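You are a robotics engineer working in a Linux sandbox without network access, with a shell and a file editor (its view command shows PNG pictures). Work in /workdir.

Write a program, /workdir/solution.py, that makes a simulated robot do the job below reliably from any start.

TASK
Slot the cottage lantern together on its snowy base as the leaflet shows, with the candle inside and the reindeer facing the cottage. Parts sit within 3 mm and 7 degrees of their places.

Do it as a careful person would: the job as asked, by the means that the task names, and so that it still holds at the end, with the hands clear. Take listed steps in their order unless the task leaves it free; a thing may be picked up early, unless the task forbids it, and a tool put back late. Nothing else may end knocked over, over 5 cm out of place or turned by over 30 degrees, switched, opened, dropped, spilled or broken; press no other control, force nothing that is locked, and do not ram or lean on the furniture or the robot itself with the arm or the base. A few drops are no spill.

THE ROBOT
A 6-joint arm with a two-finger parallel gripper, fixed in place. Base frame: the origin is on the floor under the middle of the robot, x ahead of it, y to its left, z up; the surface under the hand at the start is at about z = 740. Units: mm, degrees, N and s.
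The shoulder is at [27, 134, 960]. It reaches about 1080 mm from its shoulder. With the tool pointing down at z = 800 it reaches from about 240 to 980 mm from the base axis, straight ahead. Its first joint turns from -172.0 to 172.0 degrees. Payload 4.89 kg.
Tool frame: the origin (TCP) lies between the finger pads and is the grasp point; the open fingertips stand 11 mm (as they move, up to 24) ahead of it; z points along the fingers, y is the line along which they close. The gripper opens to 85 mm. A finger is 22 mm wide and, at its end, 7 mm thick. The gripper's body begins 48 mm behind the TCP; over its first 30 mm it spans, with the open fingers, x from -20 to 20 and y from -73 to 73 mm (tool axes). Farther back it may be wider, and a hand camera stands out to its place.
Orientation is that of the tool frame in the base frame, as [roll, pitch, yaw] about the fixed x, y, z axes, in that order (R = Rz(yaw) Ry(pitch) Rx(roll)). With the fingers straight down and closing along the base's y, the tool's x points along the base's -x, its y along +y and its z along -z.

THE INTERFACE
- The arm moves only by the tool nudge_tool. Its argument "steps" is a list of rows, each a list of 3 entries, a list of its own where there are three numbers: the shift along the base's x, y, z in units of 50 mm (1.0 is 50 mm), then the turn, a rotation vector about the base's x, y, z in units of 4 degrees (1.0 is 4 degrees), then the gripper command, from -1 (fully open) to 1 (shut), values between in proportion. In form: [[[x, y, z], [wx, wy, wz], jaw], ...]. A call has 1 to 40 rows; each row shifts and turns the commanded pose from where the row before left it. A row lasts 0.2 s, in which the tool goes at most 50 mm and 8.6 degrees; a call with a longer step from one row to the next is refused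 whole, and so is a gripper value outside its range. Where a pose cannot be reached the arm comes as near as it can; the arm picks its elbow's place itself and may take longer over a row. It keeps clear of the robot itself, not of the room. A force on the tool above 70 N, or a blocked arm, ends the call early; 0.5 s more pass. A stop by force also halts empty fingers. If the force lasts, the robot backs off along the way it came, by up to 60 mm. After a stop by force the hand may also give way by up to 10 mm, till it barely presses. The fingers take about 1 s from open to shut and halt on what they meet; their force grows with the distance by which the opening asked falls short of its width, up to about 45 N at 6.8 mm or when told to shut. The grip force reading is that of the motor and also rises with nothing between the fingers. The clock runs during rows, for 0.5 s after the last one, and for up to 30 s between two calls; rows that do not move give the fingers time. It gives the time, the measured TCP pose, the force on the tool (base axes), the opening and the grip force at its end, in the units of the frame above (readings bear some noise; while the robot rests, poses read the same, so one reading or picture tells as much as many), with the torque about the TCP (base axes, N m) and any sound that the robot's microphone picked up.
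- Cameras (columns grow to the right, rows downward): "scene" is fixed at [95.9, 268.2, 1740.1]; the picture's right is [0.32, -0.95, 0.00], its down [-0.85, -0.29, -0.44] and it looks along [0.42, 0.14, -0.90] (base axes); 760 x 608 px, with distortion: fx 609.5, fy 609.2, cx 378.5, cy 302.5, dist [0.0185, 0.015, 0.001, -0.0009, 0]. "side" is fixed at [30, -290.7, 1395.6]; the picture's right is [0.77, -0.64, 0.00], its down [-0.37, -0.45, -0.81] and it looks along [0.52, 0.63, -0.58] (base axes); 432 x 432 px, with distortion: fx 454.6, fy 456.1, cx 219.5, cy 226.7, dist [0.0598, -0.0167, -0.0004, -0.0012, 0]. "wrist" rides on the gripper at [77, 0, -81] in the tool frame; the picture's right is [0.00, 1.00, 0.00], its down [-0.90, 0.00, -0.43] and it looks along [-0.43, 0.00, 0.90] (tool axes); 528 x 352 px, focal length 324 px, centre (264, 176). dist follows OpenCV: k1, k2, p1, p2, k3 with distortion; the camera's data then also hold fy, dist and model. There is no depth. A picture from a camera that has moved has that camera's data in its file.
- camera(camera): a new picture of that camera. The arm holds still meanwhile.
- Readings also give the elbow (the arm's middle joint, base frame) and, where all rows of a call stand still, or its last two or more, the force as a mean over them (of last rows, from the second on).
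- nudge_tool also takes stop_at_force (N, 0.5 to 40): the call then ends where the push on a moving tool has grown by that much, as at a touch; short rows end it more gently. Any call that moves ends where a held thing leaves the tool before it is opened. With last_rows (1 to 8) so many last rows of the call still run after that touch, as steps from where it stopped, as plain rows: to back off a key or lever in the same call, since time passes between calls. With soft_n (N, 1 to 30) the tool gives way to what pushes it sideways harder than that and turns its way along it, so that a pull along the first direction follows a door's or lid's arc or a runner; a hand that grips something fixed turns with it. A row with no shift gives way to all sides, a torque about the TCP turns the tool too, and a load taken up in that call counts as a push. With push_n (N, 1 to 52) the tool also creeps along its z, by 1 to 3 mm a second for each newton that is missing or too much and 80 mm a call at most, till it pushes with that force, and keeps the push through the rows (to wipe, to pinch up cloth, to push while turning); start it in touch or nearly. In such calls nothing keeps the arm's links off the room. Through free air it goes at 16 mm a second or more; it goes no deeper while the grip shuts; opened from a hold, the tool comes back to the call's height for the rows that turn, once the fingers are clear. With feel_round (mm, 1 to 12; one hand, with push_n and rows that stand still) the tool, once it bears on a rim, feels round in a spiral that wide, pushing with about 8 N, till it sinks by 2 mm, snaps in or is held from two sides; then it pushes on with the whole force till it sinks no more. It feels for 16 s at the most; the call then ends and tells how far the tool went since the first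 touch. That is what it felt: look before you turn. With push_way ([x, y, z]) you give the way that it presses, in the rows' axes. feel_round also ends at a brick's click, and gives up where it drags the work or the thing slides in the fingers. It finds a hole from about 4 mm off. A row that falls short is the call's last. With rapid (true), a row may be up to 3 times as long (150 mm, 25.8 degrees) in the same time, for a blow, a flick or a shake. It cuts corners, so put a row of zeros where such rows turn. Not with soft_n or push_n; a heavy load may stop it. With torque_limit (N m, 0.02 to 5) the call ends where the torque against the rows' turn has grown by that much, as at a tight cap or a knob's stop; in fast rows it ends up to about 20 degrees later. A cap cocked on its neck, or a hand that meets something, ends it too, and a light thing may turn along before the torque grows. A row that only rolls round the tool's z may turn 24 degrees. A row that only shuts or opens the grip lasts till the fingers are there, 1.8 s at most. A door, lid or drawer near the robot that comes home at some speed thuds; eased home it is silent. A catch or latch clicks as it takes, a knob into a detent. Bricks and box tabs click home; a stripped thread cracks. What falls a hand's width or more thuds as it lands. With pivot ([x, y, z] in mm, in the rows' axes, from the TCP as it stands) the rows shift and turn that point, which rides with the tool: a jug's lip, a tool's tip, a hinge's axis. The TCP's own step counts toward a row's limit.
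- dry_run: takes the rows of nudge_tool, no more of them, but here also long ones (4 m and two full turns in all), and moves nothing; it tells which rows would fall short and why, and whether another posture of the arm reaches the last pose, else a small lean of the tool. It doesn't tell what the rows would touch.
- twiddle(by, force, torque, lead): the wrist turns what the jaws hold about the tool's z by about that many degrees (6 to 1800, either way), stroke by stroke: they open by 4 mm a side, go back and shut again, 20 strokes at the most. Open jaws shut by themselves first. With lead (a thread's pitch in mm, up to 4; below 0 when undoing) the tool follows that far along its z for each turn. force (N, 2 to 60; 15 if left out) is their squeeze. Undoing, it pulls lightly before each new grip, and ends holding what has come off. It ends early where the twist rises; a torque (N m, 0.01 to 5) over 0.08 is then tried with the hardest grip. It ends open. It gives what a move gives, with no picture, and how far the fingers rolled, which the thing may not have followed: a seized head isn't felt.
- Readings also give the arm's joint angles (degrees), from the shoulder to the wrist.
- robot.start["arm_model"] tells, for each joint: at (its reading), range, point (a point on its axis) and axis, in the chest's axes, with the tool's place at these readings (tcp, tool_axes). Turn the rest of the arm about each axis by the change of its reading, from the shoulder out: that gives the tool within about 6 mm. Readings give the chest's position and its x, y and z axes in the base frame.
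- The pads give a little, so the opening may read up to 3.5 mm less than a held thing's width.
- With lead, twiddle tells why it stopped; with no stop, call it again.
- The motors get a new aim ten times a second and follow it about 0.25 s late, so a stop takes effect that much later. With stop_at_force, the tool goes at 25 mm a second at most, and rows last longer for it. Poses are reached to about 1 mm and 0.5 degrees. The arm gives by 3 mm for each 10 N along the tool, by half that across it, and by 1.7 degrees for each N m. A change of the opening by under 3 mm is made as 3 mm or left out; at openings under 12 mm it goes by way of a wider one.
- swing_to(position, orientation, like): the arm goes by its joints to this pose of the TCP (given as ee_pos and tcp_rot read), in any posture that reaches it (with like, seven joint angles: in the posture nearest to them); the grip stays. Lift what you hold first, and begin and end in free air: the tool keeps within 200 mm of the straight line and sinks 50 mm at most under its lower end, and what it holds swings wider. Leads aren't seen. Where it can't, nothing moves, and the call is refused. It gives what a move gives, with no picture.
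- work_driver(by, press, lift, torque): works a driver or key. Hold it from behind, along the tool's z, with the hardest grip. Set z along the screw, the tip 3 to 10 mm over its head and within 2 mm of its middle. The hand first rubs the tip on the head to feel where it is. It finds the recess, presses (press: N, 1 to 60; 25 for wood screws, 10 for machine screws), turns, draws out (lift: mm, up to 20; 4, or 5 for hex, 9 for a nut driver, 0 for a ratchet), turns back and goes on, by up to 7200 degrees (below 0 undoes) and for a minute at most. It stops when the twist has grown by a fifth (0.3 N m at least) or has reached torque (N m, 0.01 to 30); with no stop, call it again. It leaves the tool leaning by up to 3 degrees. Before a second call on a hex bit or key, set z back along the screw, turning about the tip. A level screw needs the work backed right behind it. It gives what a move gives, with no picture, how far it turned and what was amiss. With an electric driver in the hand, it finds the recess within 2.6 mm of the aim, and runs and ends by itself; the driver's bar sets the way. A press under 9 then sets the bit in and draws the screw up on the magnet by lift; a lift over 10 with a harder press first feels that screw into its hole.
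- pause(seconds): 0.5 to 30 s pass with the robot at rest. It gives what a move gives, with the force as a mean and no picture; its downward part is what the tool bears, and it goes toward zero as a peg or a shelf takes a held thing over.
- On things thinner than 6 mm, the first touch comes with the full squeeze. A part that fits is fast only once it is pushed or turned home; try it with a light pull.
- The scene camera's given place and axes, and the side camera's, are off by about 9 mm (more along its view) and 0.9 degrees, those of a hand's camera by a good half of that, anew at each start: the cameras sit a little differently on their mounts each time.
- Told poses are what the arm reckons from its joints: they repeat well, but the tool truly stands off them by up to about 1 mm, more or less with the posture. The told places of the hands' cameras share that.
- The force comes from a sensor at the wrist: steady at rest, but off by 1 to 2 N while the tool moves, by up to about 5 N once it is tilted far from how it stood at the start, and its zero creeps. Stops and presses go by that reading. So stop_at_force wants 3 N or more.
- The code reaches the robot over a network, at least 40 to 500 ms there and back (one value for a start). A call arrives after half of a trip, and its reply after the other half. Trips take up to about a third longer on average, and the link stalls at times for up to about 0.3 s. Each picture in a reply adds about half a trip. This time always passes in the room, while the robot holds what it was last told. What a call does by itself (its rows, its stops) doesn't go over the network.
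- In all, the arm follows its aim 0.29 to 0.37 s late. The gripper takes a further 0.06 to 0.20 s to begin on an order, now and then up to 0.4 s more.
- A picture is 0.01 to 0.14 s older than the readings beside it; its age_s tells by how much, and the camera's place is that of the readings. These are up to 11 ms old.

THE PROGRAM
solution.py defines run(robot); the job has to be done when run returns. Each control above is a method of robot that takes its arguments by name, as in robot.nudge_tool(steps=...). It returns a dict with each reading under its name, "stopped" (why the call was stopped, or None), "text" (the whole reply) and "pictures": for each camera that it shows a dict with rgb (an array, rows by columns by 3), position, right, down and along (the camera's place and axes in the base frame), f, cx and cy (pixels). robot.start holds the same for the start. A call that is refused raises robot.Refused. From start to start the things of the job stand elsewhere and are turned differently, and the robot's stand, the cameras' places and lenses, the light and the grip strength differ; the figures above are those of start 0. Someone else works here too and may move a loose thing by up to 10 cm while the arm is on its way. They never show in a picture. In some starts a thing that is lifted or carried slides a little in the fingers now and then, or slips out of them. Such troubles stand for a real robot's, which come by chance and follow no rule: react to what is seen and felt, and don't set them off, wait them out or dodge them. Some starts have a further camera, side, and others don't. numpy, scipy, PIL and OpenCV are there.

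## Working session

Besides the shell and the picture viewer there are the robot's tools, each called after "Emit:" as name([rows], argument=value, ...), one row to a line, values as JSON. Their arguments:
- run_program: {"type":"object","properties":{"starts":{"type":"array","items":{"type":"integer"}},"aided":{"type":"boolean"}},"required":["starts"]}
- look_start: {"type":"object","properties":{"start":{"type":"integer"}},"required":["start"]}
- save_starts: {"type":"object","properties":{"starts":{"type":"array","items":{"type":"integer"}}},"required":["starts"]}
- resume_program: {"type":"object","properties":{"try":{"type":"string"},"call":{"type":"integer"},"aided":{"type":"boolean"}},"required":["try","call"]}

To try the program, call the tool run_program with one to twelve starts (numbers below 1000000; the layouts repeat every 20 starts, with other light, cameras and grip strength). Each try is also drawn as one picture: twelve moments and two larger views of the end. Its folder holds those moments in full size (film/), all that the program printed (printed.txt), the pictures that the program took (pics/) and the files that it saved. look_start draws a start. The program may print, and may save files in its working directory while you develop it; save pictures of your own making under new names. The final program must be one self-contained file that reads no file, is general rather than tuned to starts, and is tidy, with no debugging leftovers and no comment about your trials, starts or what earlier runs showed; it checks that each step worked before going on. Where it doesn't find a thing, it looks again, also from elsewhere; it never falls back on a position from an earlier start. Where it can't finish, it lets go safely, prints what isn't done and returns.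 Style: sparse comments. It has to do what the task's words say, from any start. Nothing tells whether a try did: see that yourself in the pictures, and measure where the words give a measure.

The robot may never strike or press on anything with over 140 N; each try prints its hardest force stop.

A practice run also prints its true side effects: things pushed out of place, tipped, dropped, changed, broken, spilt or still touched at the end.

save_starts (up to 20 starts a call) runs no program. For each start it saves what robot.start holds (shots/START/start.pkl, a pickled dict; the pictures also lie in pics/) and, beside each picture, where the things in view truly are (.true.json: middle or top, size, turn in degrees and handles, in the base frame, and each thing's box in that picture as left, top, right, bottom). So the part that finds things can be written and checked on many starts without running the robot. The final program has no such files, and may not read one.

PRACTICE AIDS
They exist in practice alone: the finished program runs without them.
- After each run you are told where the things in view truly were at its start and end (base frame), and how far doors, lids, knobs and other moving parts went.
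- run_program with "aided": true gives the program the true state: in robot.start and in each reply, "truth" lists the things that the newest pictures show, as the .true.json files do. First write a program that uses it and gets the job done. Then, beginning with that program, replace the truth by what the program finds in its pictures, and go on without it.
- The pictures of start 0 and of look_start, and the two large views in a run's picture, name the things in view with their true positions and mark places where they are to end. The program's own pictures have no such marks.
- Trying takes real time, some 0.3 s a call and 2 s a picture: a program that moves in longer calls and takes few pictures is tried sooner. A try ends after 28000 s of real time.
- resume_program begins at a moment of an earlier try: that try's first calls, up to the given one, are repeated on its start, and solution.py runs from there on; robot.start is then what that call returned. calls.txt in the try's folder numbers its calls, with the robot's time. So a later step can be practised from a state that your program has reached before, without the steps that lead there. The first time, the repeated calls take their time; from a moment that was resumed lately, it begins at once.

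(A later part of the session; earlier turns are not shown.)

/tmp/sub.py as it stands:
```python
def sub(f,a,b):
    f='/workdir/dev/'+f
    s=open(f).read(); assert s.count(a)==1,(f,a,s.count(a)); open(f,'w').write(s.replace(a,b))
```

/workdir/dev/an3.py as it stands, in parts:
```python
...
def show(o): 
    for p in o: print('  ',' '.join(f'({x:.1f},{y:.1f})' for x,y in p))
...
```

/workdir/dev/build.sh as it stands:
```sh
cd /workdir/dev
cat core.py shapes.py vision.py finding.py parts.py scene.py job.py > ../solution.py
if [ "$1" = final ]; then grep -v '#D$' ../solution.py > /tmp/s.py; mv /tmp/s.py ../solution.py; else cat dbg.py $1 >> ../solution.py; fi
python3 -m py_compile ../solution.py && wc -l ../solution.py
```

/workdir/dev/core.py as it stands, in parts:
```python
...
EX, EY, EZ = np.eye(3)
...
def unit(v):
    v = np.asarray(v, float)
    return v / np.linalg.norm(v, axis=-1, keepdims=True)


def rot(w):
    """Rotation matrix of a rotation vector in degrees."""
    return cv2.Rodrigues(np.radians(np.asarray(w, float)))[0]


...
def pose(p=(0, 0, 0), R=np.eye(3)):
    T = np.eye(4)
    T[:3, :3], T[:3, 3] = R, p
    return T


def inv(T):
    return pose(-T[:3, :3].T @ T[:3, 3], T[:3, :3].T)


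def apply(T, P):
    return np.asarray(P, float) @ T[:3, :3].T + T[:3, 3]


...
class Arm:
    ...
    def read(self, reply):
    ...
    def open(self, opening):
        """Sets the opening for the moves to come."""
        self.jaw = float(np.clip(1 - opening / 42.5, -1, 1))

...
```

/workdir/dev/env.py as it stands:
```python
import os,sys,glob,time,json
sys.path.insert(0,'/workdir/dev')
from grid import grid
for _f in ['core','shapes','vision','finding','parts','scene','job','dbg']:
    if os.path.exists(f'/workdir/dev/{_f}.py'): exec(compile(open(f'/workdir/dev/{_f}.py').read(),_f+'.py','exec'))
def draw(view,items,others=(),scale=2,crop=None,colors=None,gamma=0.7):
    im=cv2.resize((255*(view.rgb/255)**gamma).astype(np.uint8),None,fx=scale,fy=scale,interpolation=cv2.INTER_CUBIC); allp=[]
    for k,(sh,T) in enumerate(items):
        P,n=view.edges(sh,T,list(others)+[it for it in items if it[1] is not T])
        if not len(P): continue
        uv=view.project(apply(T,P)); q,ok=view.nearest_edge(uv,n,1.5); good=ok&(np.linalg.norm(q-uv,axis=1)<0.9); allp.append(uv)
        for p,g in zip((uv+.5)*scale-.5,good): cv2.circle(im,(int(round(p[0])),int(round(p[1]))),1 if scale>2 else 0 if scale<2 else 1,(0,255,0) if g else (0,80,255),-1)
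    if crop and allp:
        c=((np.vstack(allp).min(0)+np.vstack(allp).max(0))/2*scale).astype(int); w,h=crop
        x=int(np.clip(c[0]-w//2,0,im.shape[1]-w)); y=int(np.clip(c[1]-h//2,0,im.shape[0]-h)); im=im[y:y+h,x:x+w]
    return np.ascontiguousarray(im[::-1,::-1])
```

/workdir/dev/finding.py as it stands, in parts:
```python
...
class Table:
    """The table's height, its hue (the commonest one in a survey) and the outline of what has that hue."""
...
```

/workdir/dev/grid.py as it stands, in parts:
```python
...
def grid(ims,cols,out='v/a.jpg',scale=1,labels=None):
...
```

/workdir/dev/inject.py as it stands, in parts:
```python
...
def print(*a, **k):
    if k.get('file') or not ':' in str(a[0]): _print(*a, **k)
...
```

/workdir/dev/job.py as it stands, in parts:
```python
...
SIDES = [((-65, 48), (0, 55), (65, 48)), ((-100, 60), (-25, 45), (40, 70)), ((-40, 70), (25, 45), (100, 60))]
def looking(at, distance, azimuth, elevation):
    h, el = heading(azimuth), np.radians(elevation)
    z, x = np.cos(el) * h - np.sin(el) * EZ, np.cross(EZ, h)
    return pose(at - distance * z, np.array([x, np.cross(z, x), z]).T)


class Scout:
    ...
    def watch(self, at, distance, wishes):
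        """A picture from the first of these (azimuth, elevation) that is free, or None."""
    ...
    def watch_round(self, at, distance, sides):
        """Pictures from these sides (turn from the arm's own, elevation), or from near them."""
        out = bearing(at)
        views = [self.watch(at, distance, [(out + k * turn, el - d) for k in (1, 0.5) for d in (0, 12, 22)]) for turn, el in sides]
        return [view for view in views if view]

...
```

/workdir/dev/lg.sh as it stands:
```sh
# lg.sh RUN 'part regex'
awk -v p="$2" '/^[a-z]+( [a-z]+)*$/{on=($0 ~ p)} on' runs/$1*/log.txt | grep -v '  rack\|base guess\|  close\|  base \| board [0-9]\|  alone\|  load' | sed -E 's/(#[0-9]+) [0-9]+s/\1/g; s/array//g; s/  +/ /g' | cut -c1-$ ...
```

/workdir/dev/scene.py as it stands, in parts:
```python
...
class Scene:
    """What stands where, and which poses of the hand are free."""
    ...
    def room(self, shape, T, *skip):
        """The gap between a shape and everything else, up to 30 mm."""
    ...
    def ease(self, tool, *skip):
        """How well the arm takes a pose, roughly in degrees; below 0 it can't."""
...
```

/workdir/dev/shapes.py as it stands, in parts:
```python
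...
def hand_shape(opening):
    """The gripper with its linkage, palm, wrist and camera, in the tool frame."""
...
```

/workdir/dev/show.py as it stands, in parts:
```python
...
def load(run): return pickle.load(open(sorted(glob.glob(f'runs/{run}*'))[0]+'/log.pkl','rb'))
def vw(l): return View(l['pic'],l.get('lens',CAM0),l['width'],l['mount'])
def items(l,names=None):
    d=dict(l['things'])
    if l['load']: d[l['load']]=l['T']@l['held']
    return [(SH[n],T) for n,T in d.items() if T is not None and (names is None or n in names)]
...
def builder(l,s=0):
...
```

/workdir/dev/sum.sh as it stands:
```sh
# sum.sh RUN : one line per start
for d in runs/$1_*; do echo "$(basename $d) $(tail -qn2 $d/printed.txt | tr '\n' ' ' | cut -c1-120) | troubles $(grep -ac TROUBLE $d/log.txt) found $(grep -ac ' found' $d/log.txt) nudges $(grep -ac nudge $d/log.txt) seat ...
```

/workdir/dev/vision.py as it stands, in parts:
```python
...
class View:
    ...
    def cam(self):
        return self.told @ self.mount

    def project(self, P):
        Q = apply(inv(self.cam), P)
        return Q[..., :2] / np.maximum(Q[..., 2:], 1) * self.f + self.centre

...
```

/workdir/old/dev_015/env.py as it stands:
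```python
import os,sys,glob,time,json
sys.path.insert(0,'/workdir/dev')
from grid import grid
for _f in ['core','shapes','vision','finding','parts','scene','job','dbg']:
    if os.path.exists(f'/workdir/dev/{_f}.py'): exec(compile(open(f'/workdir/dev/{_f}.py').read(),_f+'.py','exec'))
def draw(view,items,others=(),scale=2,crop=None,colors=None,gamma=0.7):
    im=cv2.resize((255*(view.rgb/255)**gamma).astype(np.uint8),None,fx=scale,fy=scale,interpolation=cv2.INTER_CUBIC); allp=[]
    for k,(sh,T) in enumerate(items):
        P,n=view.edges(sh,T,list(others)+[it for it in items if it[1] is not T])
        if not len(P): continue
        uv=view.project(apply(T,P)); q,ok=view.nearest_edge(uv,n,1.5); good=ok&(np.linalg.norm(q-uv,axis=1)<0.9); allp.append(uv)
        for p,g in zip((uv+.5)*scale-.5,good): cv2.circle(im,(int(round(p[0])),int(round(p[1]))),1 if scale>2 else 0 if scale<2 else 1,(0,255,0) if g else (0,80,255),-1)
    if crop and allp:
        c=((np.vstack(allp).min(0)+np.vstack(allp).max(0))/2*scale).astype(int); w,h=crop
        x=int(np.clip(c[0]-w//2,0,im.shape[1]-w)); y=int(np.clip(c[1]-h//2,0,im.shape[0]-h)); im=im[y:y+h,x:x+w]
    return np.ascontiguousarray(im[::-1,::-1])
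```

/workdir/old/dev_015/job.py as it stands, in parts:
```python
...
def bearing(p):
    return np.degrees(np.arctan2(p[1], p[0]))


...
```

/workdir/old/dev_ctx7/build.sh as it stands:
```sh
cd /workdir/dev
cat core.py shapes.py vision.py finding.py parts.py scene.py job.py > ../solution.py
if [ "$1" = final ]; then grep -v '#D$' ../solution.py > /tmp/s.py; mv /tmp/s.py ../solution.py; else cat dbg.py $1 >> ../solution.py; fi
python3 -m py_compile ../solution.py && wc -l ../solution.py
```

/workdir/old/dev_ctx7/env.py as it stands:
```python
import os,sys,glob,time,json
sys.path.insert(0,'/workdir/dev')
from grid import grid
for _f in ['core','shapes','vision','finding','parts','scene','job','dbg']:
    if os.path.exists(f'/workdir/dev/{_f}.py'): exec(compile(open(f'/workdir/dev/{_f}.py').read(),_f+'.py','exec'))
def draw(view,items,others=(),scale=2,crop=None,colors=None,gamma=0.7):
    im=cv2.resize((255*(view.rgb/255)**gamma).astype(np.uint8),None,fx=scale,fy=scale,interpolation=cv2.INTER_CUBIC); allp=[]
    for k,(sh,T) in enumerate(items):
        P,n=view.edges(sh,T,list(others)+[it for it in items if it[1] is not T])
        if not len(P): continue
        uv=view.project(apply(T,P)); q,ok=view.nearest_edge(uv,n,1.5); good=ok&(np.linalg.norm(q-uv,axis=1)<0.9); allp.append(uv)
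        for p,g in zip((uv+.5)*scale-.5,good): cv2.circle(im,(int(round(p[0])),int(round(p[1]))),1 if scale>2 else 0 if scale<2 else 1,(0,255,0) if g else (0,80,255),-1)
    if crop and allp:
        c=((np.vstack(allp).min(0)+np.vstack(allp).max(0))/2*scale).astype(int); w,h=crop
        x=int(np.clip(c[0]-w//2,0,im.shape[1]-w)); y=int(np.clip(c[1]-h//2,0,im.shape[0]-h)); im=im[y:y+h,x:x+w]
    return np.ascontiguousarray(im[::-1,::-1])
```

```bash
cd /workdir; ls runs/027_start71 runs/027_start71/film | head -30 | tr '\n' ' '; bash dev/sum.sh 027; sed -E 's/(#[0-9]+) [0-9]+s/\1/g; s/array//g; s/  +/ /g' runs/027_start71/log.txt | grep -av "  rack\| rack " | cut -c1-150 | sed -n 1,34p
```

```text
runs/027_start71: calls.txt film film.png log.pkl log.txt pics printed.txt solution.py  runs/027_start71/film: 00_0s.png 01_27s.png 02_71s.png 03_125s.png 04_194s.png 05_248s.png 06_340s.png 07_445s.png 08_549s.png 09_683s.png 10_844s.png 11_1018s.png 027_start62 pointed fir half: it slipped out of the fingers placed 12 clock 873  | troubles 1 found 4 nudges 0 seats 12
027_start71 candle: it wasn't found placed 12 clock 1016  | troubles 1 found 4 nudges 0 seats 13
027_start74 right fence: it slipped out of the fingers placed 12 clock 1107  | troubles 3 found 6 nudges 0 seats 20
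027_start75 reindeer: it slipped out of the fingers placed 12 clock 1004  | troubles 3 found 6 nudges 0 seats 15
027_start76 left wall: it slipped out of the fingers placed 12 clock 1038  | troubles 1 found 4 nudges 0 seats 20
027_start78 placed 12 clock 806  | troubles 0 found 3 nudges 0 seats 20
027_start79 window gable: it slipped out of the fingers placed 12 clock 845  | troubles 1 found 4 nudges 0 seats 12
027_start80 placed 12 clock 792  | troubles 0 found 3 nudges 0 seats 13
027_start81 placed 12 clock 804  | troubles 0 found 3 nudges 0 seats 12
027_start83 reindeer: it slipped out of the fingers placed 12 clock 930  | troubles 1 found 4 nudges 0 seats 21
#0 #1 #2 #3 #4 #5 #6 base guess [528.9 322.3 746.9 0. -0. -22. ] 9.3
#7 close 0.98 400
#8 #9 #10 #11 #12 cal [100. 100. 99. 99. 99.]
cal [100. 100. 100. 100. 100.]
mount [ 1. -5.5 -13.3 0.2 0.2 0.1] base [517.3 319.2 756.1 0. 0. -22.1]
#13 #14 #15 spot [456. 552. 748.1] candle 0.00/0 dormer roof 0.00/0 chimney roof 0.92/987
 found chimney roof [454.2 549.3 759.1 0.2 0.1 -79.6] 0 ('err', ([ 1.2, -0.7, 0.6]), 0)
#16 #17 #18 spot [411. 654. 748.1] candle 0.00/0 dormer roof 0.83/1003
 found dormer roof [390. 652.4 759.3 -0. -0.2 102.7] 0 ('err', ([-0.1, 0.3, 0.8]), 0)
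#19 spot [345. 18. 748.1] candle 0.00/0
#20 #21 #22 spot [495. 348. 748.1] candle 0.00/0
#23 #24 #25 spot [603. 144. 748.1] candle 0.00/0
#26 #27 #28 spot [606. 45. 748.1] candle 0.00/0

candle
#29 #30 #31 #32 #33 #34 #35 base guess [517.2 319. 756.2 0.1 -0. -22.1] 9.7
#36 close 0.94 400
#37 spot [345. 18. 748.1] candle 0.00/0
#38 #39 #40 spot [492. 348. 748.1] candle 0.00/0
#41 #42 #43 spot [540. 639. 748.1] candle 0.00/0
#44 #45 #46 spot [570. 537. 748.1] candle 0.00/0
#47 #48 #49 spot [603. 144. 748.1] candle 0.43/238
#50 #51 #52 spot [606. 42. 748.1] candle 0.00/0
TROUBLE candle it wasn't found
#53 #54 #55 #56 #57 #58 #59 base guess [517.5 319.2 756.2 -0. -0. -22.1] 9.2
#60 close 0.94 400
#61 spot [345. 18. 748.1] candle 0.94/106
 found candle [343.4 16.5 738.3 0.4 -0.1 49.4] 0 ('err', ([ 0.5, 0.3, -1.7]), 0)
#62 sight 0.92 119 [-2. -2.3 0.1 -0.2 -0. 0. ]
#63 alone 0.9
 near [-0.5 1.9 1.5 -0.3 -0.2 -0. ] tilt 15 grip 36 False [ 4.9 0. 41.7]
 grip 35.6 force [ 0.1 -0.1 0.6] err [-0.4 -0.1 -0.2 -0.2 -0.1 -0.1]
 out [ 0. 0. -0. -0. -0. 0.] [-0. -0. 16.] [ 0.1 -0.1 0.6]
#64 load 0.74 112 [-1.2 -0.4 0.5 0.3 0.3 0. ]
```

View /workdir/runs/027_start78/film.png

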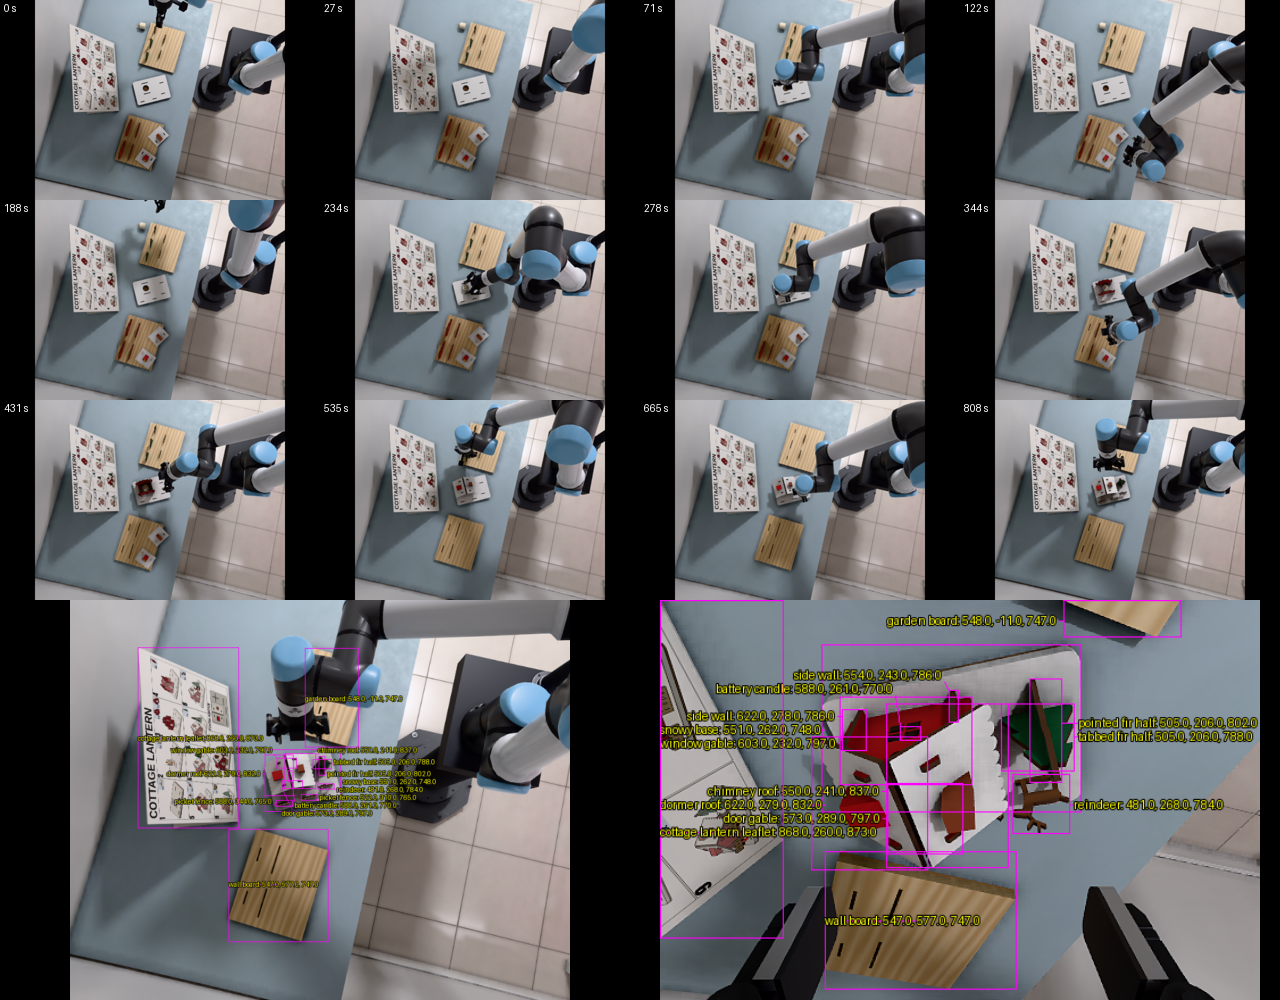

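```bash
cd /workdir; python3 - <<'E'
exec(open('/tmp/sub.py').read())
sub('job.py','''        out = bearing(at)
        views = [self.watch(at, distance, [(out + k * turn, el - d) for k in (1, 0.5) for d in (0, 12, 22)]) for turn, el in sides]
''','''        changes = [*itertools.product((1, 0.5), (0, -12, -22)), *itertools.product((1, 1.4, 1.9), (0, 15, 30))]
        views = [self.watch(at, distance, [(bearing(at) + k * turn, el + d) for k, d in changes]) for turn, el in sides]
''')
E
cat > /tmp/tw.py <<'E'
exec(open('/workdir/dev/show.py').read())
L=load('027_start71'); l=L[19]; j=builder(l,11); sc=j.scene; j.lens=l['lens']
sc.top=Table([vw(x) for x in L[:7]],sc.table)
def w(at,distance,wishes):
    for a,e in wishes:
        tool=looking(at,distance,a,e)@inv(j.lens)
        if sc.ease(tool)>4 and sc.room(hand_shape(85),tool)>20: return (round(a-bearing(at)),e)
j.watch=w
for at in [(345,18),(320,150),(300,-150),(400,0),(850,-200),(700,750),(350,700),(640,330)]:
    print(at,[j.watch_round(np.array([*at,748.]),270,s) for s in SIDES])
E
OMP_NUM_THREADS=1 python3 /tmp/tw.py; sed -n 1,99p dev/shapes.py;  sed -n 165,241p dev/shapes.py
```

```text
(345, 18) [[(-65, 26), (0, 85), (65, 78)], [(-100, 60), (-25, 75), (40, 85)], [(-40, 85), (25, 75), (100, 60)]]
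(320, 150) [[(-65, 26), (0, 70), (65, 78)], [(-100, 60), (-25, 75), (40, 70)], [(-40, 70), (25, 75), (100, 60)]]
(300, -150) [[(-91, 48), (0, 85)], [(-100, 48), (-25, 75), (40, 85)], [(-40, 85), (25, 75), (190, 60)]]
(400, 0) [[(-65, 48), (0, 70), (65, 36)], [(-100, 60), (-25, 75), (40, 70)], [(-40, 70), (25, 75), (100, 60)]]
(850, -200) [[(-65, 48), (0, 55), (32, 48)], [(-100, 60), (-25, 45), (40, 70)], [(-40, 70), (25, 45), (50, 60)]]
(700, 750) [[(-32, 48), (0, 55), (32, 48)], [(-140, 90), (-25, 45), (40, 48)], [(-40, 48), (25, 45), (50, 48)]]
(350, 700) [[(-65, 48), (0, 55), (65, 48)], [(-100, 60), (-25, 45), (40, 70)], [(-40, 70), (25, 45), (100, 60)]]
(640, 330) [[(-65, 48), (0, 55), (65, 48)], [(-100, 60), (-25, 45), (40, 70)], [(-40, 70), (25, 45), (100, 60)]]


# ---------------------------------------------------------------- shapes

def box(x, y, w, h):
    return [(x - w / 2, y - h / 2), (x + w / 2, y - h / 2), (x + w / 2, y + h / 2), (x - w / 2, y + h / 2)]


def arc(x, y, r, a=0, b=345, step=15):
    return [tuple(np.array([x, y]) + r * heading(t)[:2]) for t in np.arange(a, b + 1, step)]


def divided(loop, n):
    loop = np.array(loop, float)
    return np.array([a + (b - a) * k / n for a, b in zip(loop, np.roll(loop, -1, 0)) for k in range(n)])


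def mirrored(half):
    return half + [(-x, y) for x, y in half[::-1] if x != 0]


def panes(y, size):
    d = size / 2 + 1
    return [box(i * d, y + j * d, size, size) for i in (-1, 1) for j in (-1, 1)]


class Solid:
    """A prism: an outline and its holes in the frame's xy plane, drawn from z = lo to hi."""

    def __init__(self, loops, lo, hi, frame=np.eye(4), spacing=2.5, cell=0.25):
        self.lo, self.hi, self.frame, self.cell, self.spacing = lo, hi, frame, cell, spacing
        self.loops = [np.array(loop, float) for loop in loops]
        for i, loop in enumerate(self.loops):
            if (cv2.contourArea(loop.astype(np.float32), True) > 0) != (i == 0):
                self.loops[i] = loop[::-1]
        self.low, self.high = np.r_[self.loops[0].min(0), lo], np.r_[self.loops[0].max(0), hi]
        self.corner = self.low[:2] - 12
        mask = np.zeros(np.ceil((self.high[:2] + 12 - self.corner) / cell).astype(int)[::-1], np.uint8)
        cv2.fillPoly(mask, [np.round((l - self.corner) / cell * 16).astype(np.int32) for l in self.loops], 1, shift=4)
        inside, outside = (cv2.distanceTransform(m, cv2.DIST_L2, 5) for m in (mask, 1 - mask))
        self.field = (outside - np.maximum(inside - 1, 0)) * cell

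    def distance(self, Q):
        """Signed distance of points given in the solid's frame."""
        at = (Q[..., :2] - self.corner) / self.cell
        held = np.clip(at, 0, np.array(self.field.shape[::-1]) - 1)
        i = (held + 0.5).astype(int)
        flat = self.field[i[..., 1], i[..., 0]] + np.abs(at - held).max(-1) * self.cell
        return np.maximum(flat, np.maximum(self.lo - Q[..., 2], Q[..., 2] - self.hi))

    def hides(self, eye, Q):
        ray = Q - eye
        ray[np.abs(ray) < 1e-6] = 1e-6
        a, b = (self.low - eye) / ray, (self.high - eye) / ray
        t0, t1 = np.maximum(np.minimum(a, b).max(1), 0), np.minimum(np.maximum(a, b).min(1), 1)
        hit = t1 > t0
        if hit.any():
            t = t0[hit, None] + (t1 - t0)[hit, None] * np.linspace(0, 1, 40)
            hit[hit] = (self.distance(eye + t[..., None] * ray[hit, None]) < -0.3).any(1)
        return hit

    def corners(self):
        return apply(self.frame, [(x, y, z) for x, y in self.loops[0] for z in (self.lo, self.hi)])

    def moved(self, T):
        solid = copy.copy(self)
        solid.frame = T @ self.frame
        return solid

    def edges(self):
        """Points on the edges, as rows: place, direction, both faces' normals, rounded or not."""
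        out = []
        for loop in self.loops:
            loop = np.c_[loop, np.zeros(len(loop))]
            sides = np.roll(loop, -1, 0) - loop
            normals = np.cross(unit(sides), EZ)
            for i, (p, side, n) in enumerate(zip(loop, sides, normals)):
                length = np.linalg.norm(side)
                count = max(1, round(length / self.spacing)) if length > 1.4 else 0
                for k in range(count):
                    for z, up in ((self.lo, -EZ), (self.hi, EZ)):
                        out.append(np.r_[p + side * (k + 0.5) / count + z * EZ, side / length, n, up, 0])
                count = max(2, round((self.hi - self.lo) / self.spacing)) if n @ normals[i - 1] < 0.9999 else 0
                for k in range(count):
                    z = self.lo + (self.hi - self.lo) * (k + 0.5) / count
                    out.append(np.r_[p + z * EZ, EZ, n, normals[i - 1], n @ normals[i - 1] > 0.85])
        return moved_edges(np.array(out), self.frame)


def moved_edges(e, T):
    return np.c_[apply(T, e[:, :3]), (e[:, 3:12].reshape(-1, 3, 3) @ T[:3, :3].T).reshape(-1, 9), e[:, 12]]


def unhidden(eye, P, things):
    """Which of the points none of the things hides from the eye."""
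    ok = np.ones(len(P), bool)
    for shape, T in things:
        for solid in shape.solids:
            if ok.any():
STAR = [tuple(np.array([0, 66]) + (7.5, 3.5)[k % 2] * heading(90 + 36 * k)[:2]) for k in range(10)]
BOUGHS = [(28, 0), (28, 6), (16, 30), (23, 30), (11, 55), (17, 55)]
PICKETS = [(x + dx, y) for x in (20, 10, 0, -10, -20)
           for dx, y in ((3.5, 20), (3.5, 24), (0, 29.3), (-3.5, 24), (-3.5, 20))][1:-1]
DEER = [(-20, 0), (20, 0), (20, 4.2), (17.2, 4.2), (15.6, 23.9), (17, 27.5), (16.4, 30.9), (21.4, 35.2),
        (20.2, 37.6), (14.2, 33.5), (8.4, 35.1), (-7.4, 35.2), (-11.6, 48.9), (-8.4, 55.9), (-1.3, 62.3),
        (-2.6, 64.2), (-5.4, 63.1), (-6.7, 66.6), (-8.9, 66.2), (-8.3, 60.4), (-10.7, 58.3), (-15.2, 63.2),
        (-17, 61.8), (-12.5, 55), (-14.6, 50.2), (-24, 46.8), (-26.1, 44.5), (-26.1, 42.1), (-24.1, 40),
        (-17.8, 40.4), (-14.6, 29), (-14.3, 23.1), (-15.2, 4.2), (-20, 4.2)]

DOOR_GABLE = plate([GABLE, [(-12, 5), (12, 5)] + arc(0, 35, 12, 0, 180), STAR], 40)
WINDOW_GABLE = plate([GABLE, arc(0, 68, 6, 0, 340, 20)] + panes(36, 11), 40)
WALL = plate([mirrored([(29.7, 30), (29.7, 2.5), (28.2, 0)][::-1]
                       + [(34.3, 30), (34.3, 2.5), (35.8, 0), (42, 0), (42, 58.6)])] + panes(31.5, 10))
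TABBED_FIR = plate([mirrored(BOUGHS + [(7.6, 76), (3.8, 76), (2.3, 73.5), (2.3, 42)])], 24)
POINTED_FIR = plate([mirrored([(2.3, 42), (2.3, 2.5), (3.8, 0)] + BOUGHS + [(0, 92)])])
REINDEER = plate([DEER, [(-10.4, 4.2), (12.7, 4.2), (11, 21), (-9.7, 21.2)]], 24)
FENCE = plate([[(-23.5, 0), (23.5, 0)] + PICKETS] + [box(x, 11.2, 3, 10) for x in (-15, -5, 5, 15)], 24)

# Roofs: origin in the middle of the top face, x toward the scalloped eave.
SHEET = [[(-40, 48), (-40, -48)] + [p for y in range(-42, 43, 12) for p in arc(34, y, 6, -90, 60, 30)] + [(34, 48)],
         box(-16, 32, 15, 5), box(-16, -32, 15, 5)]
CHIMNEY_ROOF = Shape(Solid(SHEET, -4, 0), Solid([[(11, 0), (-15, 31), (-28.8, 19.4), (-12.5, 0)]], -9, 9, UPRIGHT))
DORMER_ROOF = Shape(Solid(SHEET, -4, 0), Solid([[(17, 0), (1, 19), (-21, 0)]], -12, 12, UPRIGHT))

# The candle's origin is under its foot; those of the base and the boards are in the middle of their tops.
WAX = [(0, 0), (17, 0), (18, 1), (18, 33), (17, 34), (0, 34)]
FLAME = [(1.5, 34), (3.6, 38), (4.2, 41), (3.1, 46), (0.6, 52)]
CANDLE = Shape(Solid([arc(0, 0, 17.6, 0, 350, 10)], 0.4, 33.6),
               plain=[Solid([arc(0, 0, 18)], 0, 34), Solid([arc(0, 0, 3, 0, 300, 60)], 34, 52)],
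               edges=np.vstack([turned(WAX, 6), turned(FLAME, 10)]))
SLOTS = {"door": (-32, -14, 40.6), "window": (-32, 50, 40.6), "fir": (67, 28, 24.6),
         "deer": (62, -38, 24.6), "left": (-70, -56, 24.6), "right": (4, -56, 24.6)}
HOUSE = np.array([-32.0, 18.0, 0.0])
RIM = [p for k, (x, y) in enumerate(((92, 62), (-92, 62), (-92, -62), (92, -62)))
       for p in arc(x, y, 10, 90 * k, 90 * k + 90, 22.5)]
BASE = Shape(Solid([RIM, arc(*HOUSE[:2], 18.7, 0, 350, 10)] + [box(x, y, n, 4.6) for x, y, n in SLOTS.values()],
                   -12, 0, spacing=3), plain=[Solid([RIM], -16, -12, spacing=12, cell=1)])
BASE.edges = BASE.edges[BASE.edges[:, 2] == 0]
STAND = Solid([divided([(0, 0), (193, 0), (140, 265), (130, 265)], 6)], -210, 210, pose(R=rot(EZ * 90)) @ UPRIGHT, 15, 2)
LEAFLET = Shape(Solid([box(0, 148.5, 420, 297)], -2, 0, pose(R=rot(EX * 63)), spacing=10, cell=2), plain=[STAND])


def board_shape(*slots):
    outline = divided(box(0, 0, 270, 220), 4)
    shape = Shape(Solid([outline] + [box(x, y, n, 4.6) for x, y, n in slots], -15, 0, spacing=5, cell=0.5))
    shape.slots = slots
    return shape


BOARD = board_shape()
WALL_BOARD = board_shape((65, 82, 41), (-65, 82, 41), (65, 30, 85), (-65, 30, 85))
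GARDEN_BOARD = board_shape((-88, 70, 25), (0, 70, 57), (87.5, 70, 25), (-50, 0, 25), (50, 0, 25))


def linkage(opening):
    """The angle of the fingers' links, and how far their tips stand ahead of the TCP."""
    a = np.arccos((opening / 2 - 5.5) / 57.5) - np.arctan2(44, 37)
    return a, 37 * np.sin(a) + 44 * np.cos(a) - 33


@functools.lru_cache(None)
def hand_shape(opening):
    """The gripper with its linkage, palm, wrist and camera, in the tool frame."""
    w, (a, tip) = opening / 2, linkage(opening)
    knee = np.array([30.6 + 31.7 * np.cos(a - 0.12), -83.6 + 31.7 * np.sin(a - 0.12)])
    pad = [(w, tip), (w + 7.5, tip), (w + 7.5, tip - 38), (w, tip - 38)]
    back = [(w + 7, tip - 1), (w + 11, tip - 1), (w + 14, tip - 8), (w + 17, tip - 40), (w + 33, tip - 48),
            knee + (7, 0), knee + (0, -10), (20, -85), (8, -78), (w + 2, tip - 46), (w + 7, tip - 38)]
    link = [(w + 2, tip - 41), (w + 13, tip - 39), (24, -72), (8, -80)]
    solids = []
    for side in (1, -1):
        frame = pose(R=np.array([EY * side, EZ, EX * side]).T)
        solids += [Solid([outline], -half, half, frame, 4, 0.5) for outline, half in ((pad, 11), (back, 12), (link, 19))]
    body = [Solid([arc(0, 0, r, 0, 345)], lo, hi, spacing=10, cell=2) for r, lo, hi in ((43, -150, -65), (55, -290, -150))]
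    lens = Solid([[(30, -92), (62, -88), (101, -67), (113, -92), (75, -118), (30, -112)]], -26, 26, UPRIGHT, 6, 1)
    return Shape(*solids, plain=body + [lens])
```

```bash
cd /workdir; cat > /tmp/tv.py <<'E'
exec(open('/workdir/dev/show.py').read())
ims=[];labs=[]
for r in ('027_start78','027_start80','027_start81','027_start79'):
    L=load(r)
    for name in ('door gable','window gable'):
        best=None
        for i,l in enumerate(L):
            if name not in l['placed'] : continue
            T=l['things'][name]; v=vw(l); c=apply(T,(0,0,40)); d=unit(v.cam[:3,3]-c); out=T[:3,1]*(-1 if name[0]=='d' else 1)
            uv=v.project(c[None])[0]
            if 90<uv[0]<440 and 120<uv[1]<290 and (best is None or d@out>best[0]): best=(d@out,i,uv)
        _,i,uv=best; im=L[i]['pic']['rgb'][...,:3]; x,y=int(np.clip(uv[0]-90,0,348)),int(np.clip(uv[1]-90,0,172))
        ims.append(cv2.resize((255*(im[y:y+180,x:x+180][::-1,::-1]/255)**.7).astype(np.uint8),None,fx=1.6,fy=1.6,interpolation=cv2.INTER_CUBIC)); labs.append(r[-2:]+' '+name)
grid(ims,4,labels=labs)
E
OMP_NUM_THREADS=1 python3 /tmp/tv.py
```

```text
(no output)
```

View /workdir/v/a.jpg

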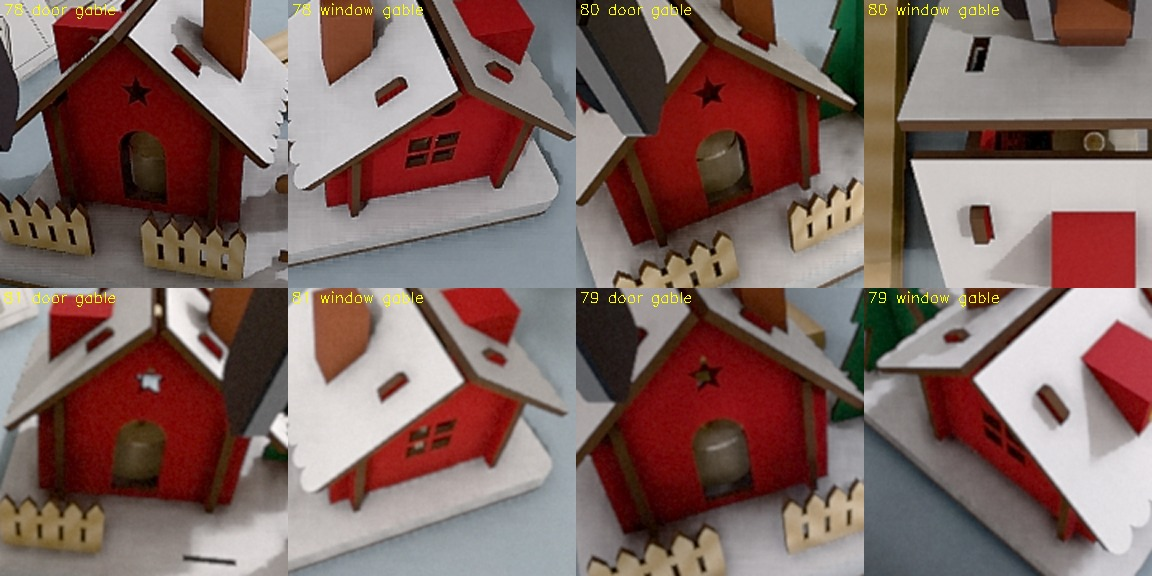

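```bash
cd /workdir; cat > dev/meas.py <<'E'
exec(open('/workdir/dev/show.py').read())
for d in sorted(glob.glob(f'runs/{sys.argv[1]}_*')):
    L=pickle.load(open(d+'/log.pkl','rb')); tr=[t for l in L[-3:] for t in l['truth'] or []]
    b=[t for t in tr if 'base' in t['name']]
    if not b: print(d,'no base'); continue
    b=b[-1]; yaw=[v for k,v in b.items() if k in('turn','yaw')][0]
    B=pose(np.array(b['centre'])+8*EZ,rot(EZ*yaw)); out=[]
    for p in Scene(None).parts:
        n=p.name; key=n.split()[-1] if n.split()[0] in('left','right') else n
        c=apply(B@p.place,p.shape.middle); m=sorted([t for t in tr if key in t['name']],key=lambda t:np.linalg.norm(t['centre']-c))
        out.append(np.linalg.norm(m[0]['centre']-c) if m else np.nan)
    print(d[5:],np.array(out))
E
python3 dev/meas.py 027; cat dev/inject.py; bash dev/build.sh inject.py
```

```text
027_start62 [0.3 0.4 0.7 0.8 0.8 0.2 0.5 1.4 1.3 1.  0.4 0.3]
027_start71 [1.1 0.3 0.5 0.7 0.6 0.9 0.6 1.1 0.9 0.5 0.4 0.7]
027_start74 [0.9 0.5 0.7 1.  0.4 0.7 0.7 0.9 0.6 0.6 0.4 0.3]
027_start75 [1.5 0.7 1.1 1.3 0.5 0.2 0.8 1.2 1.1 1.2 0.4 0.7]
027_start76 [1.2 0.7 0.6 1.1 0.9 1.5 1.  0.9 0.7 0.4 0.9 0.9]
027_start78 [0.3 0.6 1.  1.4 0.8 0.4 0.4 0.5 0.2 0.7 1.5 0.9]
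027_start79 [1.  1.1 1.  1.  0.8 0.6 0.6 0.8 0.6 1.3 1.2 1.1]
027_start80 [1.5 0.8 0.4 0.7 0.5 0.8 0.7 0.8 0.6 0.3 0.3 0.2]
027_start81 [0.7 0.8 0.4 1.3 1.  0.7 1.  0.5 0.2 1.6 0.9 0.5]
027_start83 [0.5 0.4 0.5 1.1 0.5 0.4 1.  0.6 1.1 0.7 0.8 0.7]

import random
PATIENCE = 5
_put, _install = Builder.put, Builder.install
DONE = set()
def put(self, part, host, place):
    rnd = random.Random(str(self.robot.start['ee_pos']) + part.name + SEED)
    if part.name not in DONE and rnd.random() < CHANCE.get(part.name.split()[-1], 0.75):
        DONE.add(part.name)
        high = pose((-15, 0, 70)) if part.is_roof else pose((0, 0, part.depth + 35))
        a, b = self.raised(self.arm.aim), self.raised(self.aim_at(self.scene.base.T @ place @ high))
        path = self.arm.path(a, [b], 15, 4); k = int(rnd.uniform(0.1, 1) * (len(path) - 1))
        self.arm.move(a); self.arm.move(path[k]); least, self.arm.least = self.arm.least, None
        self.arm.open(self.grip.width + 15); self.arm.move(path[min(k + 3, len(path) - 1)], step=15)
        say('INJECT', part.name, k, len(path)); self.arm.least = least; self.arm.grip(0)
    return _put(self, part, host, place)
def install(self, part):
    lost = {p.name for p in self.scene.parts[:self.scene.parts.index(part)] if not p.placed}
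    if ('wall' in part.name or part.is_roof) and lost & {'door gable', 'window gable'} or 'pointed' in part.name and 'tabbed fir half' in lost: return
    try: _install(self, part)
    except Trouble as e:
        print('FAILED', part.name); say('FAILED', part.name)
        if self.load: raise
Builder.put, Builder.install = put, install
_disturbed = Builder.disturbed
Builder.disturbed = lambda self: _disturbed(self) if all(p.placed for p in self.scene.parts) else []
_print = print
def print(*a, **k):
    if k.get('file') or not ':' in str(a[0]): _print(*a, **k)
SEED = 'c'
CHANCE = {'candle': 0.8}
1788 ../solution.py
```

Emit:
run_program(starts=[2,6,7,10,17], aided=true)

```text
start 2: the program ran to its end; ended at 3069 s after 1436 calls; force stops 0; side effects: none; picture: runs/028_start2/film.png
truly, at the start (base frame, mm): snowy base middle [570.0, 295.0, 748.0], turned -9.0 degrees; battery candle middle [711.0, -37.0, 758.0], turned -100.0 degrees; door gable middle [634.0, 585.0, 796.0], turned -79.0 degrees; window gable middle [610.0, 713.0, 796.0], turned -79.0 degrees; side wall middle [559.0, 703.0, 772.0], turned -79.0 degrees; side wall middle [582.0, 576.0, 772.0], turned -79.0 degrees; dormer roof middle [442.0, 703.0, 766.0], turned 83.0 degrees; chimney roof middle [413.0, 547.0, 766.0], turned -4.0 degrees; tabbed fir half middle [630.0, 96.0, 787.0], turned -94.0 degrees; pointed fir half middle [624.0, 8.0, 789.0], turned -94.0 degrees; reindeer middle [618.0, -77.0, 783.0], turned -94.0 degrees; picket fence middle [558.0, 63.0, 764.0], turned -94.0 degrees; picket fence middle [551.0, -37.0, 764.0], turned -94.0 degrees; garden board middle [554.0, 13.0, 747.0], turned -94.0 degrees
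truly, at the end (base frame, mm): snowy base middle [570.0, 295.0, 748.0], turned -9.0 degrees; battery candle middle [1019.0, 123.0, 758.0], turned -68.0 degrees; door gable middle [536.0, 286.0, 797.0], turned -9.0 degrees; window gable middle [547.0, 349.0, 797.0], turned -9.0 degrees; side wall middle [579.0, 312.0, 785.0], turned 81.0 degrees; side wall middle [504.0, 323.0, 785.0], turned -99.0 degrees; dormer roof middle [503.0, 324.0, 832.0], turned -9.0 degrees; chimney roof middle [583.0, 311.0, 837.0], turned -9.0 degrees; tabbed fir half middle [641.0, 312.0, 788.0], turned 171.0 degrees; pointed fir half middle [641.0, 312.0, 802.0], turned 81.0 degrees; reindeer middle [623.0, 248.0, 784.0], turned -9.0 degrees; picket fence middle [492.0, 251.0, 765.0], turned 171.0 degrees; picket fence middle [565.0, 239.0, 765.0], turned 171.0 degrees; garden board middle [554.0, 13.0, 747.0], turned -94.0 degrees; cottage lantern leaflet middle [864.0, 320.0, 873.0], turned -83.0 degrees
FAILED candle
placed 11 clock 3067

start 6: the program ran to its end; ended at 3105 s after 1476 calls; force stops 0; side effects: none; picture: runs/028_start6/film.png
truly, at the start (base frame, mm): snowy base middle [629.0, 248.0, 748.0], turned 179.0 degrees; battery candle middle [549.0, -98.0, 781.0], turned -178.0 degrees; door gable middle [728.0, 539.0, 796.0], turned -86.0 degrees; window gable middle [720.0, 669.0, 796.0], turned -86.0 degrees; side wall middle [668.0, 665.0, 772.0], turned -86.0 degrees; side wall middle [676.0, 536.0, 772.0], turned -86.0 degrees; dormer roof middle [545.0, 694.0, 766.0], turned -69.0 degrees; chimney roof middle [551.0, 512.0, 772.0], turned 112.0 degrees; tabbed fir half middle [709.0, 93.0, 787.0], turned -84.0 degrees; pointed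 fir half middle [717.0, 5.0, 789.0], turned -84.0 degrees; reindeer middle [726.0, -80.0, 783.0], turned -84.0 degrees; picket fence middle [643.0, 48.0, 764.0], turned -84.0 degrees; picket fence middle [653.0, -52.0, 764.0], turned -84.0 degrees; garden board middle [648.0, -2.0, 747.0], turned -84.0 degrees
truly, at the end (base frame, mm): snowy base middle [592.0, 248.0, 748.0], turned 179.0 degrees; battery candle middle [624.0, 230.0, 770.0], turned -69.0 degrees; door gable middle [623.0, 266.0, 798.0], turned -1.0 degrees; window gable middle [611.0, 204.0, 808.0], turned -1.0 degrees; side wall middle [572.0, 236.0, 793.0], turned 92.0 degrees; side wall middle [655.0, 234.0, 793.0], turned -101.0 degrees; dormer roof middle [579.0, 667.0, 766.0], turned -179.0 degrees; chimney roof middle [552.0, 512.0, 772.0], turned 112.0 degrees; tabbed fir half middle [709.0, 92.0, 787.0], turned -85.0 degrees; pointed fir half middle [717.0, 5.0, 789.0], turned -84.0 degrees; reindeer middle [726.0, -80.0, 783.0], turned -84.0 degrees; picket fence middle [643.0, 48.0, 764.0], turned -84.0 degrees; picket fence middle [653.0, -52.0, 764.0], turned -84.0 degrees; wall board middle [644.0, 599.0, 747.0], turned -86.0 degrees
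FAILED right wall
FAILED dormer roof
placed 4 clock 3084

start 7: the program ran to its end; ended at 1863 s after 928 calls; force stops 0; side effects: none; picture: runs/028_start7/film.png
truly, at the start (base frame, mm): snowy base middle [625.0, 182.0, 748.0], turned 156.0 degrees; battery candle middle [860.0, -172.0, 758.0], turned 92.0 degrees; door gable middle [782.0, 492.0, 796.0], turned -82.0 degrees; window gable middle [764.0, 620.0, 796.0], turned -82.0 degrees; side wall middle [712.0, 613.0, 772.0], turned -82.0 degrees; side wall middle [730.0, 484.0, 772.0], turned -82.0 degrees; dormer roof middle [603.0, 583.0, 766.0], turned -126.0 degrees; chimney roof middle [649.0, 472.0, 772.0], turned -82.0 degrees; tabbed fir half middle [760.0, -3.0, 787.0], turned -88.0 degrees; pointed fir half middle [762.0, -91.0, 789.0], turned -88.0 degrees; reindeer middle [764.0, -176.0, 783.0], turned -88.0 degrees; picket fence middle [691.0, -43.0, 764.0], turned -88.0 degrees; picket fence middle [693.0, -143.0, 764.0], turned -88.0 degrees; garden board middle [692.0, -93.0, 747.0], turned -88.0 degrees
truly, at the end (base frame, mm): snowy base middle [625.0, 182.0, 748.0], turned 156.0 degrees; battery candle middle [647.0, 153.0, 770.0], turned -40.0 degrees; door gable middle [660.0, 182.0, 797.0], turned -24.0 degrees; window gable middle [634.0, 123.0, 797.0], turned -24.0 degrees; side wall middle [613.0, 168.0, 785.0], turned -114.0 degrees; side wall middle [682.0, 137.0, 785.0], turned 66.0 degrees; dormer roof middle [683.0, 137.0, 832.0], turned 156.0 degrees; chimney roof middle [608.0, 170.0, 837.0], turned 156.0 degrees; tabbed fir half middle [552.0, 184.0, 788.0], turned -24.0 degrees; pointed fir half middle [552.0, 184.0, 802.0],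 turned -114.0 degrees; reindeer middle [586.0, 241.0, 784.0], turned 156.0 degrees; picket fence middle [712.0, 204.0, 765.0], turned -24.0 degrees; picket fence middle [644.0, 235.0, 765.0], turned -24.0 degrees; garden board middle [692.0, -94.0, 747.0], turned -88.0 degrees; cottage lantern leaflet middle [1006.0, 246.0, 873.0], turned -90.0 degrees
placed 12 clock 1860

start 10: the program ran to its end; ended at 1602 s after 731 calls; force stops 0; side effects: none; picture: runs/028_start10/film.png
truly, at the start (base frame, mm): snowy base middle [539.0, 266.0, 748.0], turned 45.0 degrees; battery candle middle [647.0, -125.0, 781.0], turned 154.0 degrees; door gable middle [632.0, 485.0, 796.0], turned -90.0 degrees; window gable middle [632.0, 615.0, 796.0], turned -90.0 degrees; side wall middle [580.0, 615.0, 772.0], turned -90.0 degrees; side wall middle [580.0, 485.0, 772.0], turned -90.0 degrees; dormer roof middle [486.0, 650.0, 766.0], turned 18.0 degrees; chimney roof middle [395.0, 470.0, 757.0], turned -177.0 degrees; tabbed fir half middle [608.0, 64.0, 787.0], turned -90.0 degrees; pointed fir half middle [608.0, -24.0, 789.0], turned -90.0 degrees; reindeer middle [608.0, -109.0, 783.0], turned -90.0 degrees; picket fence middle [538.0, 26.0, 764.0], turned -90.0 degrees; picket fence middle [538.0, -74.0, 764.0], turned -90.0 degrees; garden board middle [538.0, -24.0, 747.0], turned -90.0 degrees
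truly, at the end (base frame, mm): snowy base middle [539.0, 265.0, 748.0], turned 45.0 degrees; battery candle middle [503.0, 256.0, 770.0], turned -126.0 degrees; door gable middle [526.0, 233.0, 797.0], turned 45.0 degrees; window gable middle [481.0, 278.0, 797.0], turned 45.0 degrees; side wall middle [531.0, 282.0, 785.0], turned 135.0 degrees; side wall middle [477.0, 229.0, 786.0], turned 135.0 degrees; dormer roof middle [476.0, 228.0, 832.0], turned 45.0 degrees; chimney roof middle [533.0, 285.0, 837.0], turned 45.0 degrees; tabbed fir half middle [566.0, 332.0, 788.0], turned 45.0 degrees; pointed fir half middle [567.0, 332.0, 802.0], turned 135.0 degrees; reindeer middle [607.0, 280.0, 784.0], turned 45.0 degrees; picket fence middle [528.0, 176.0, 765.0], turned -135.0 degrees; picket fence middle [581.0, 228.0, 765.0], turned 45.0 degrees; garden board middle [537.0, -24.0, 747.0], turned -90.0 degrees; cottage lantern leaflet middle [859.0, 267.0, 873.0], turned -106.0 degrees; wall board middle [549.0, 550.0, 747.0], turned -90.0 degrees
placed 12 clock 1599

start 17: the program ran to its end; ended at 1978 s after 984 calls; force stops 0; side effects: none; picture: runs/028_start17/film.png
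truly, at the start (base frame, mm): snowy base middle [566.0, 342.0, 748.0], turned 178.0 degrees; battery candle middle [532.0, -70.0, 781.0], turned -120.0 degrees; door gable middle [671.0, 562.0, 796.0], turned -94.0 degrees; window gable middle [681.0, 691.0, 796.0], turned -94.0 degrees; side wall middle [629.0, 695.0, 772.0], turned -94.0 degrees; side wall middle [619.0, 566.0, 772.0], turned -94.0 degrees; dormer roof middle [473.0, 701.0, 762.0], turned 180.0 degrees; chimney roof middle [518.0, 564.0, 772.0], turned -144.0 degrees; tabbed fir half middle [674.0, 132.0, 787.0], turned -89.0 degrees; pointed fir half middle [675.0, 44.0, 789.0], turned -89.0 degrees; reindeer middle [677.0, -41.0, 783.0], turned -89.0 degrees; picket fence middle [604.0, 93.0, 764.0], turned -89.0 degrees; picket fence middle [606.0, -7.0, 764.0], turned -89.0 degrees
truly, at the end (base frame, mm): snowy base middle [567.0, 342.0, 748.0], turned 178.0 degrees; battery candle middle [599.0, 323.0, 770.0], turned 12.0 degrees; door gable middle [600.0, 355.0, 797.0], turned -2.0 degrees; window gable middle [597.0, 291.0, 797.0], turned -2.0 degrees; side wall middle [560.0, 324.0, 785.0], turned -92.0 degrees; side wall middle [636.0, 322.0, 785.0], turned -92.0 degrees; dormer roof middle [637.0, 321.0, 832.0], turned 178.0 degrees; chimney roof middle [556.0, 325.0, 837.0], turned 178.0 degrees; tabbed fir half middle [499.0, 317.0, 788.0], turned 178.0 degrees; pointed fir half middle [499.0, 317.0, 802.0], turned 88.0 degrees; reindeer middle [510.0, 383.0, 784.0], turned 178.0 degrees; picket fence middle [639.0, 395.0, 765.0], turned 178.0 degrees; picket fence middle [565.0, 399.0, 765.0], turned 178.0 degrees; garden board middle [606.0, 43.0, 747.0], turned -89.0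 degrees; cottage lantern leaflet middle [923.0, 390.0, 873.0], turned -103.0 degrees; wall board middle [595.0, 633.0, 747.0], turned -94.0 degrees
placed 12 clock 1976
```

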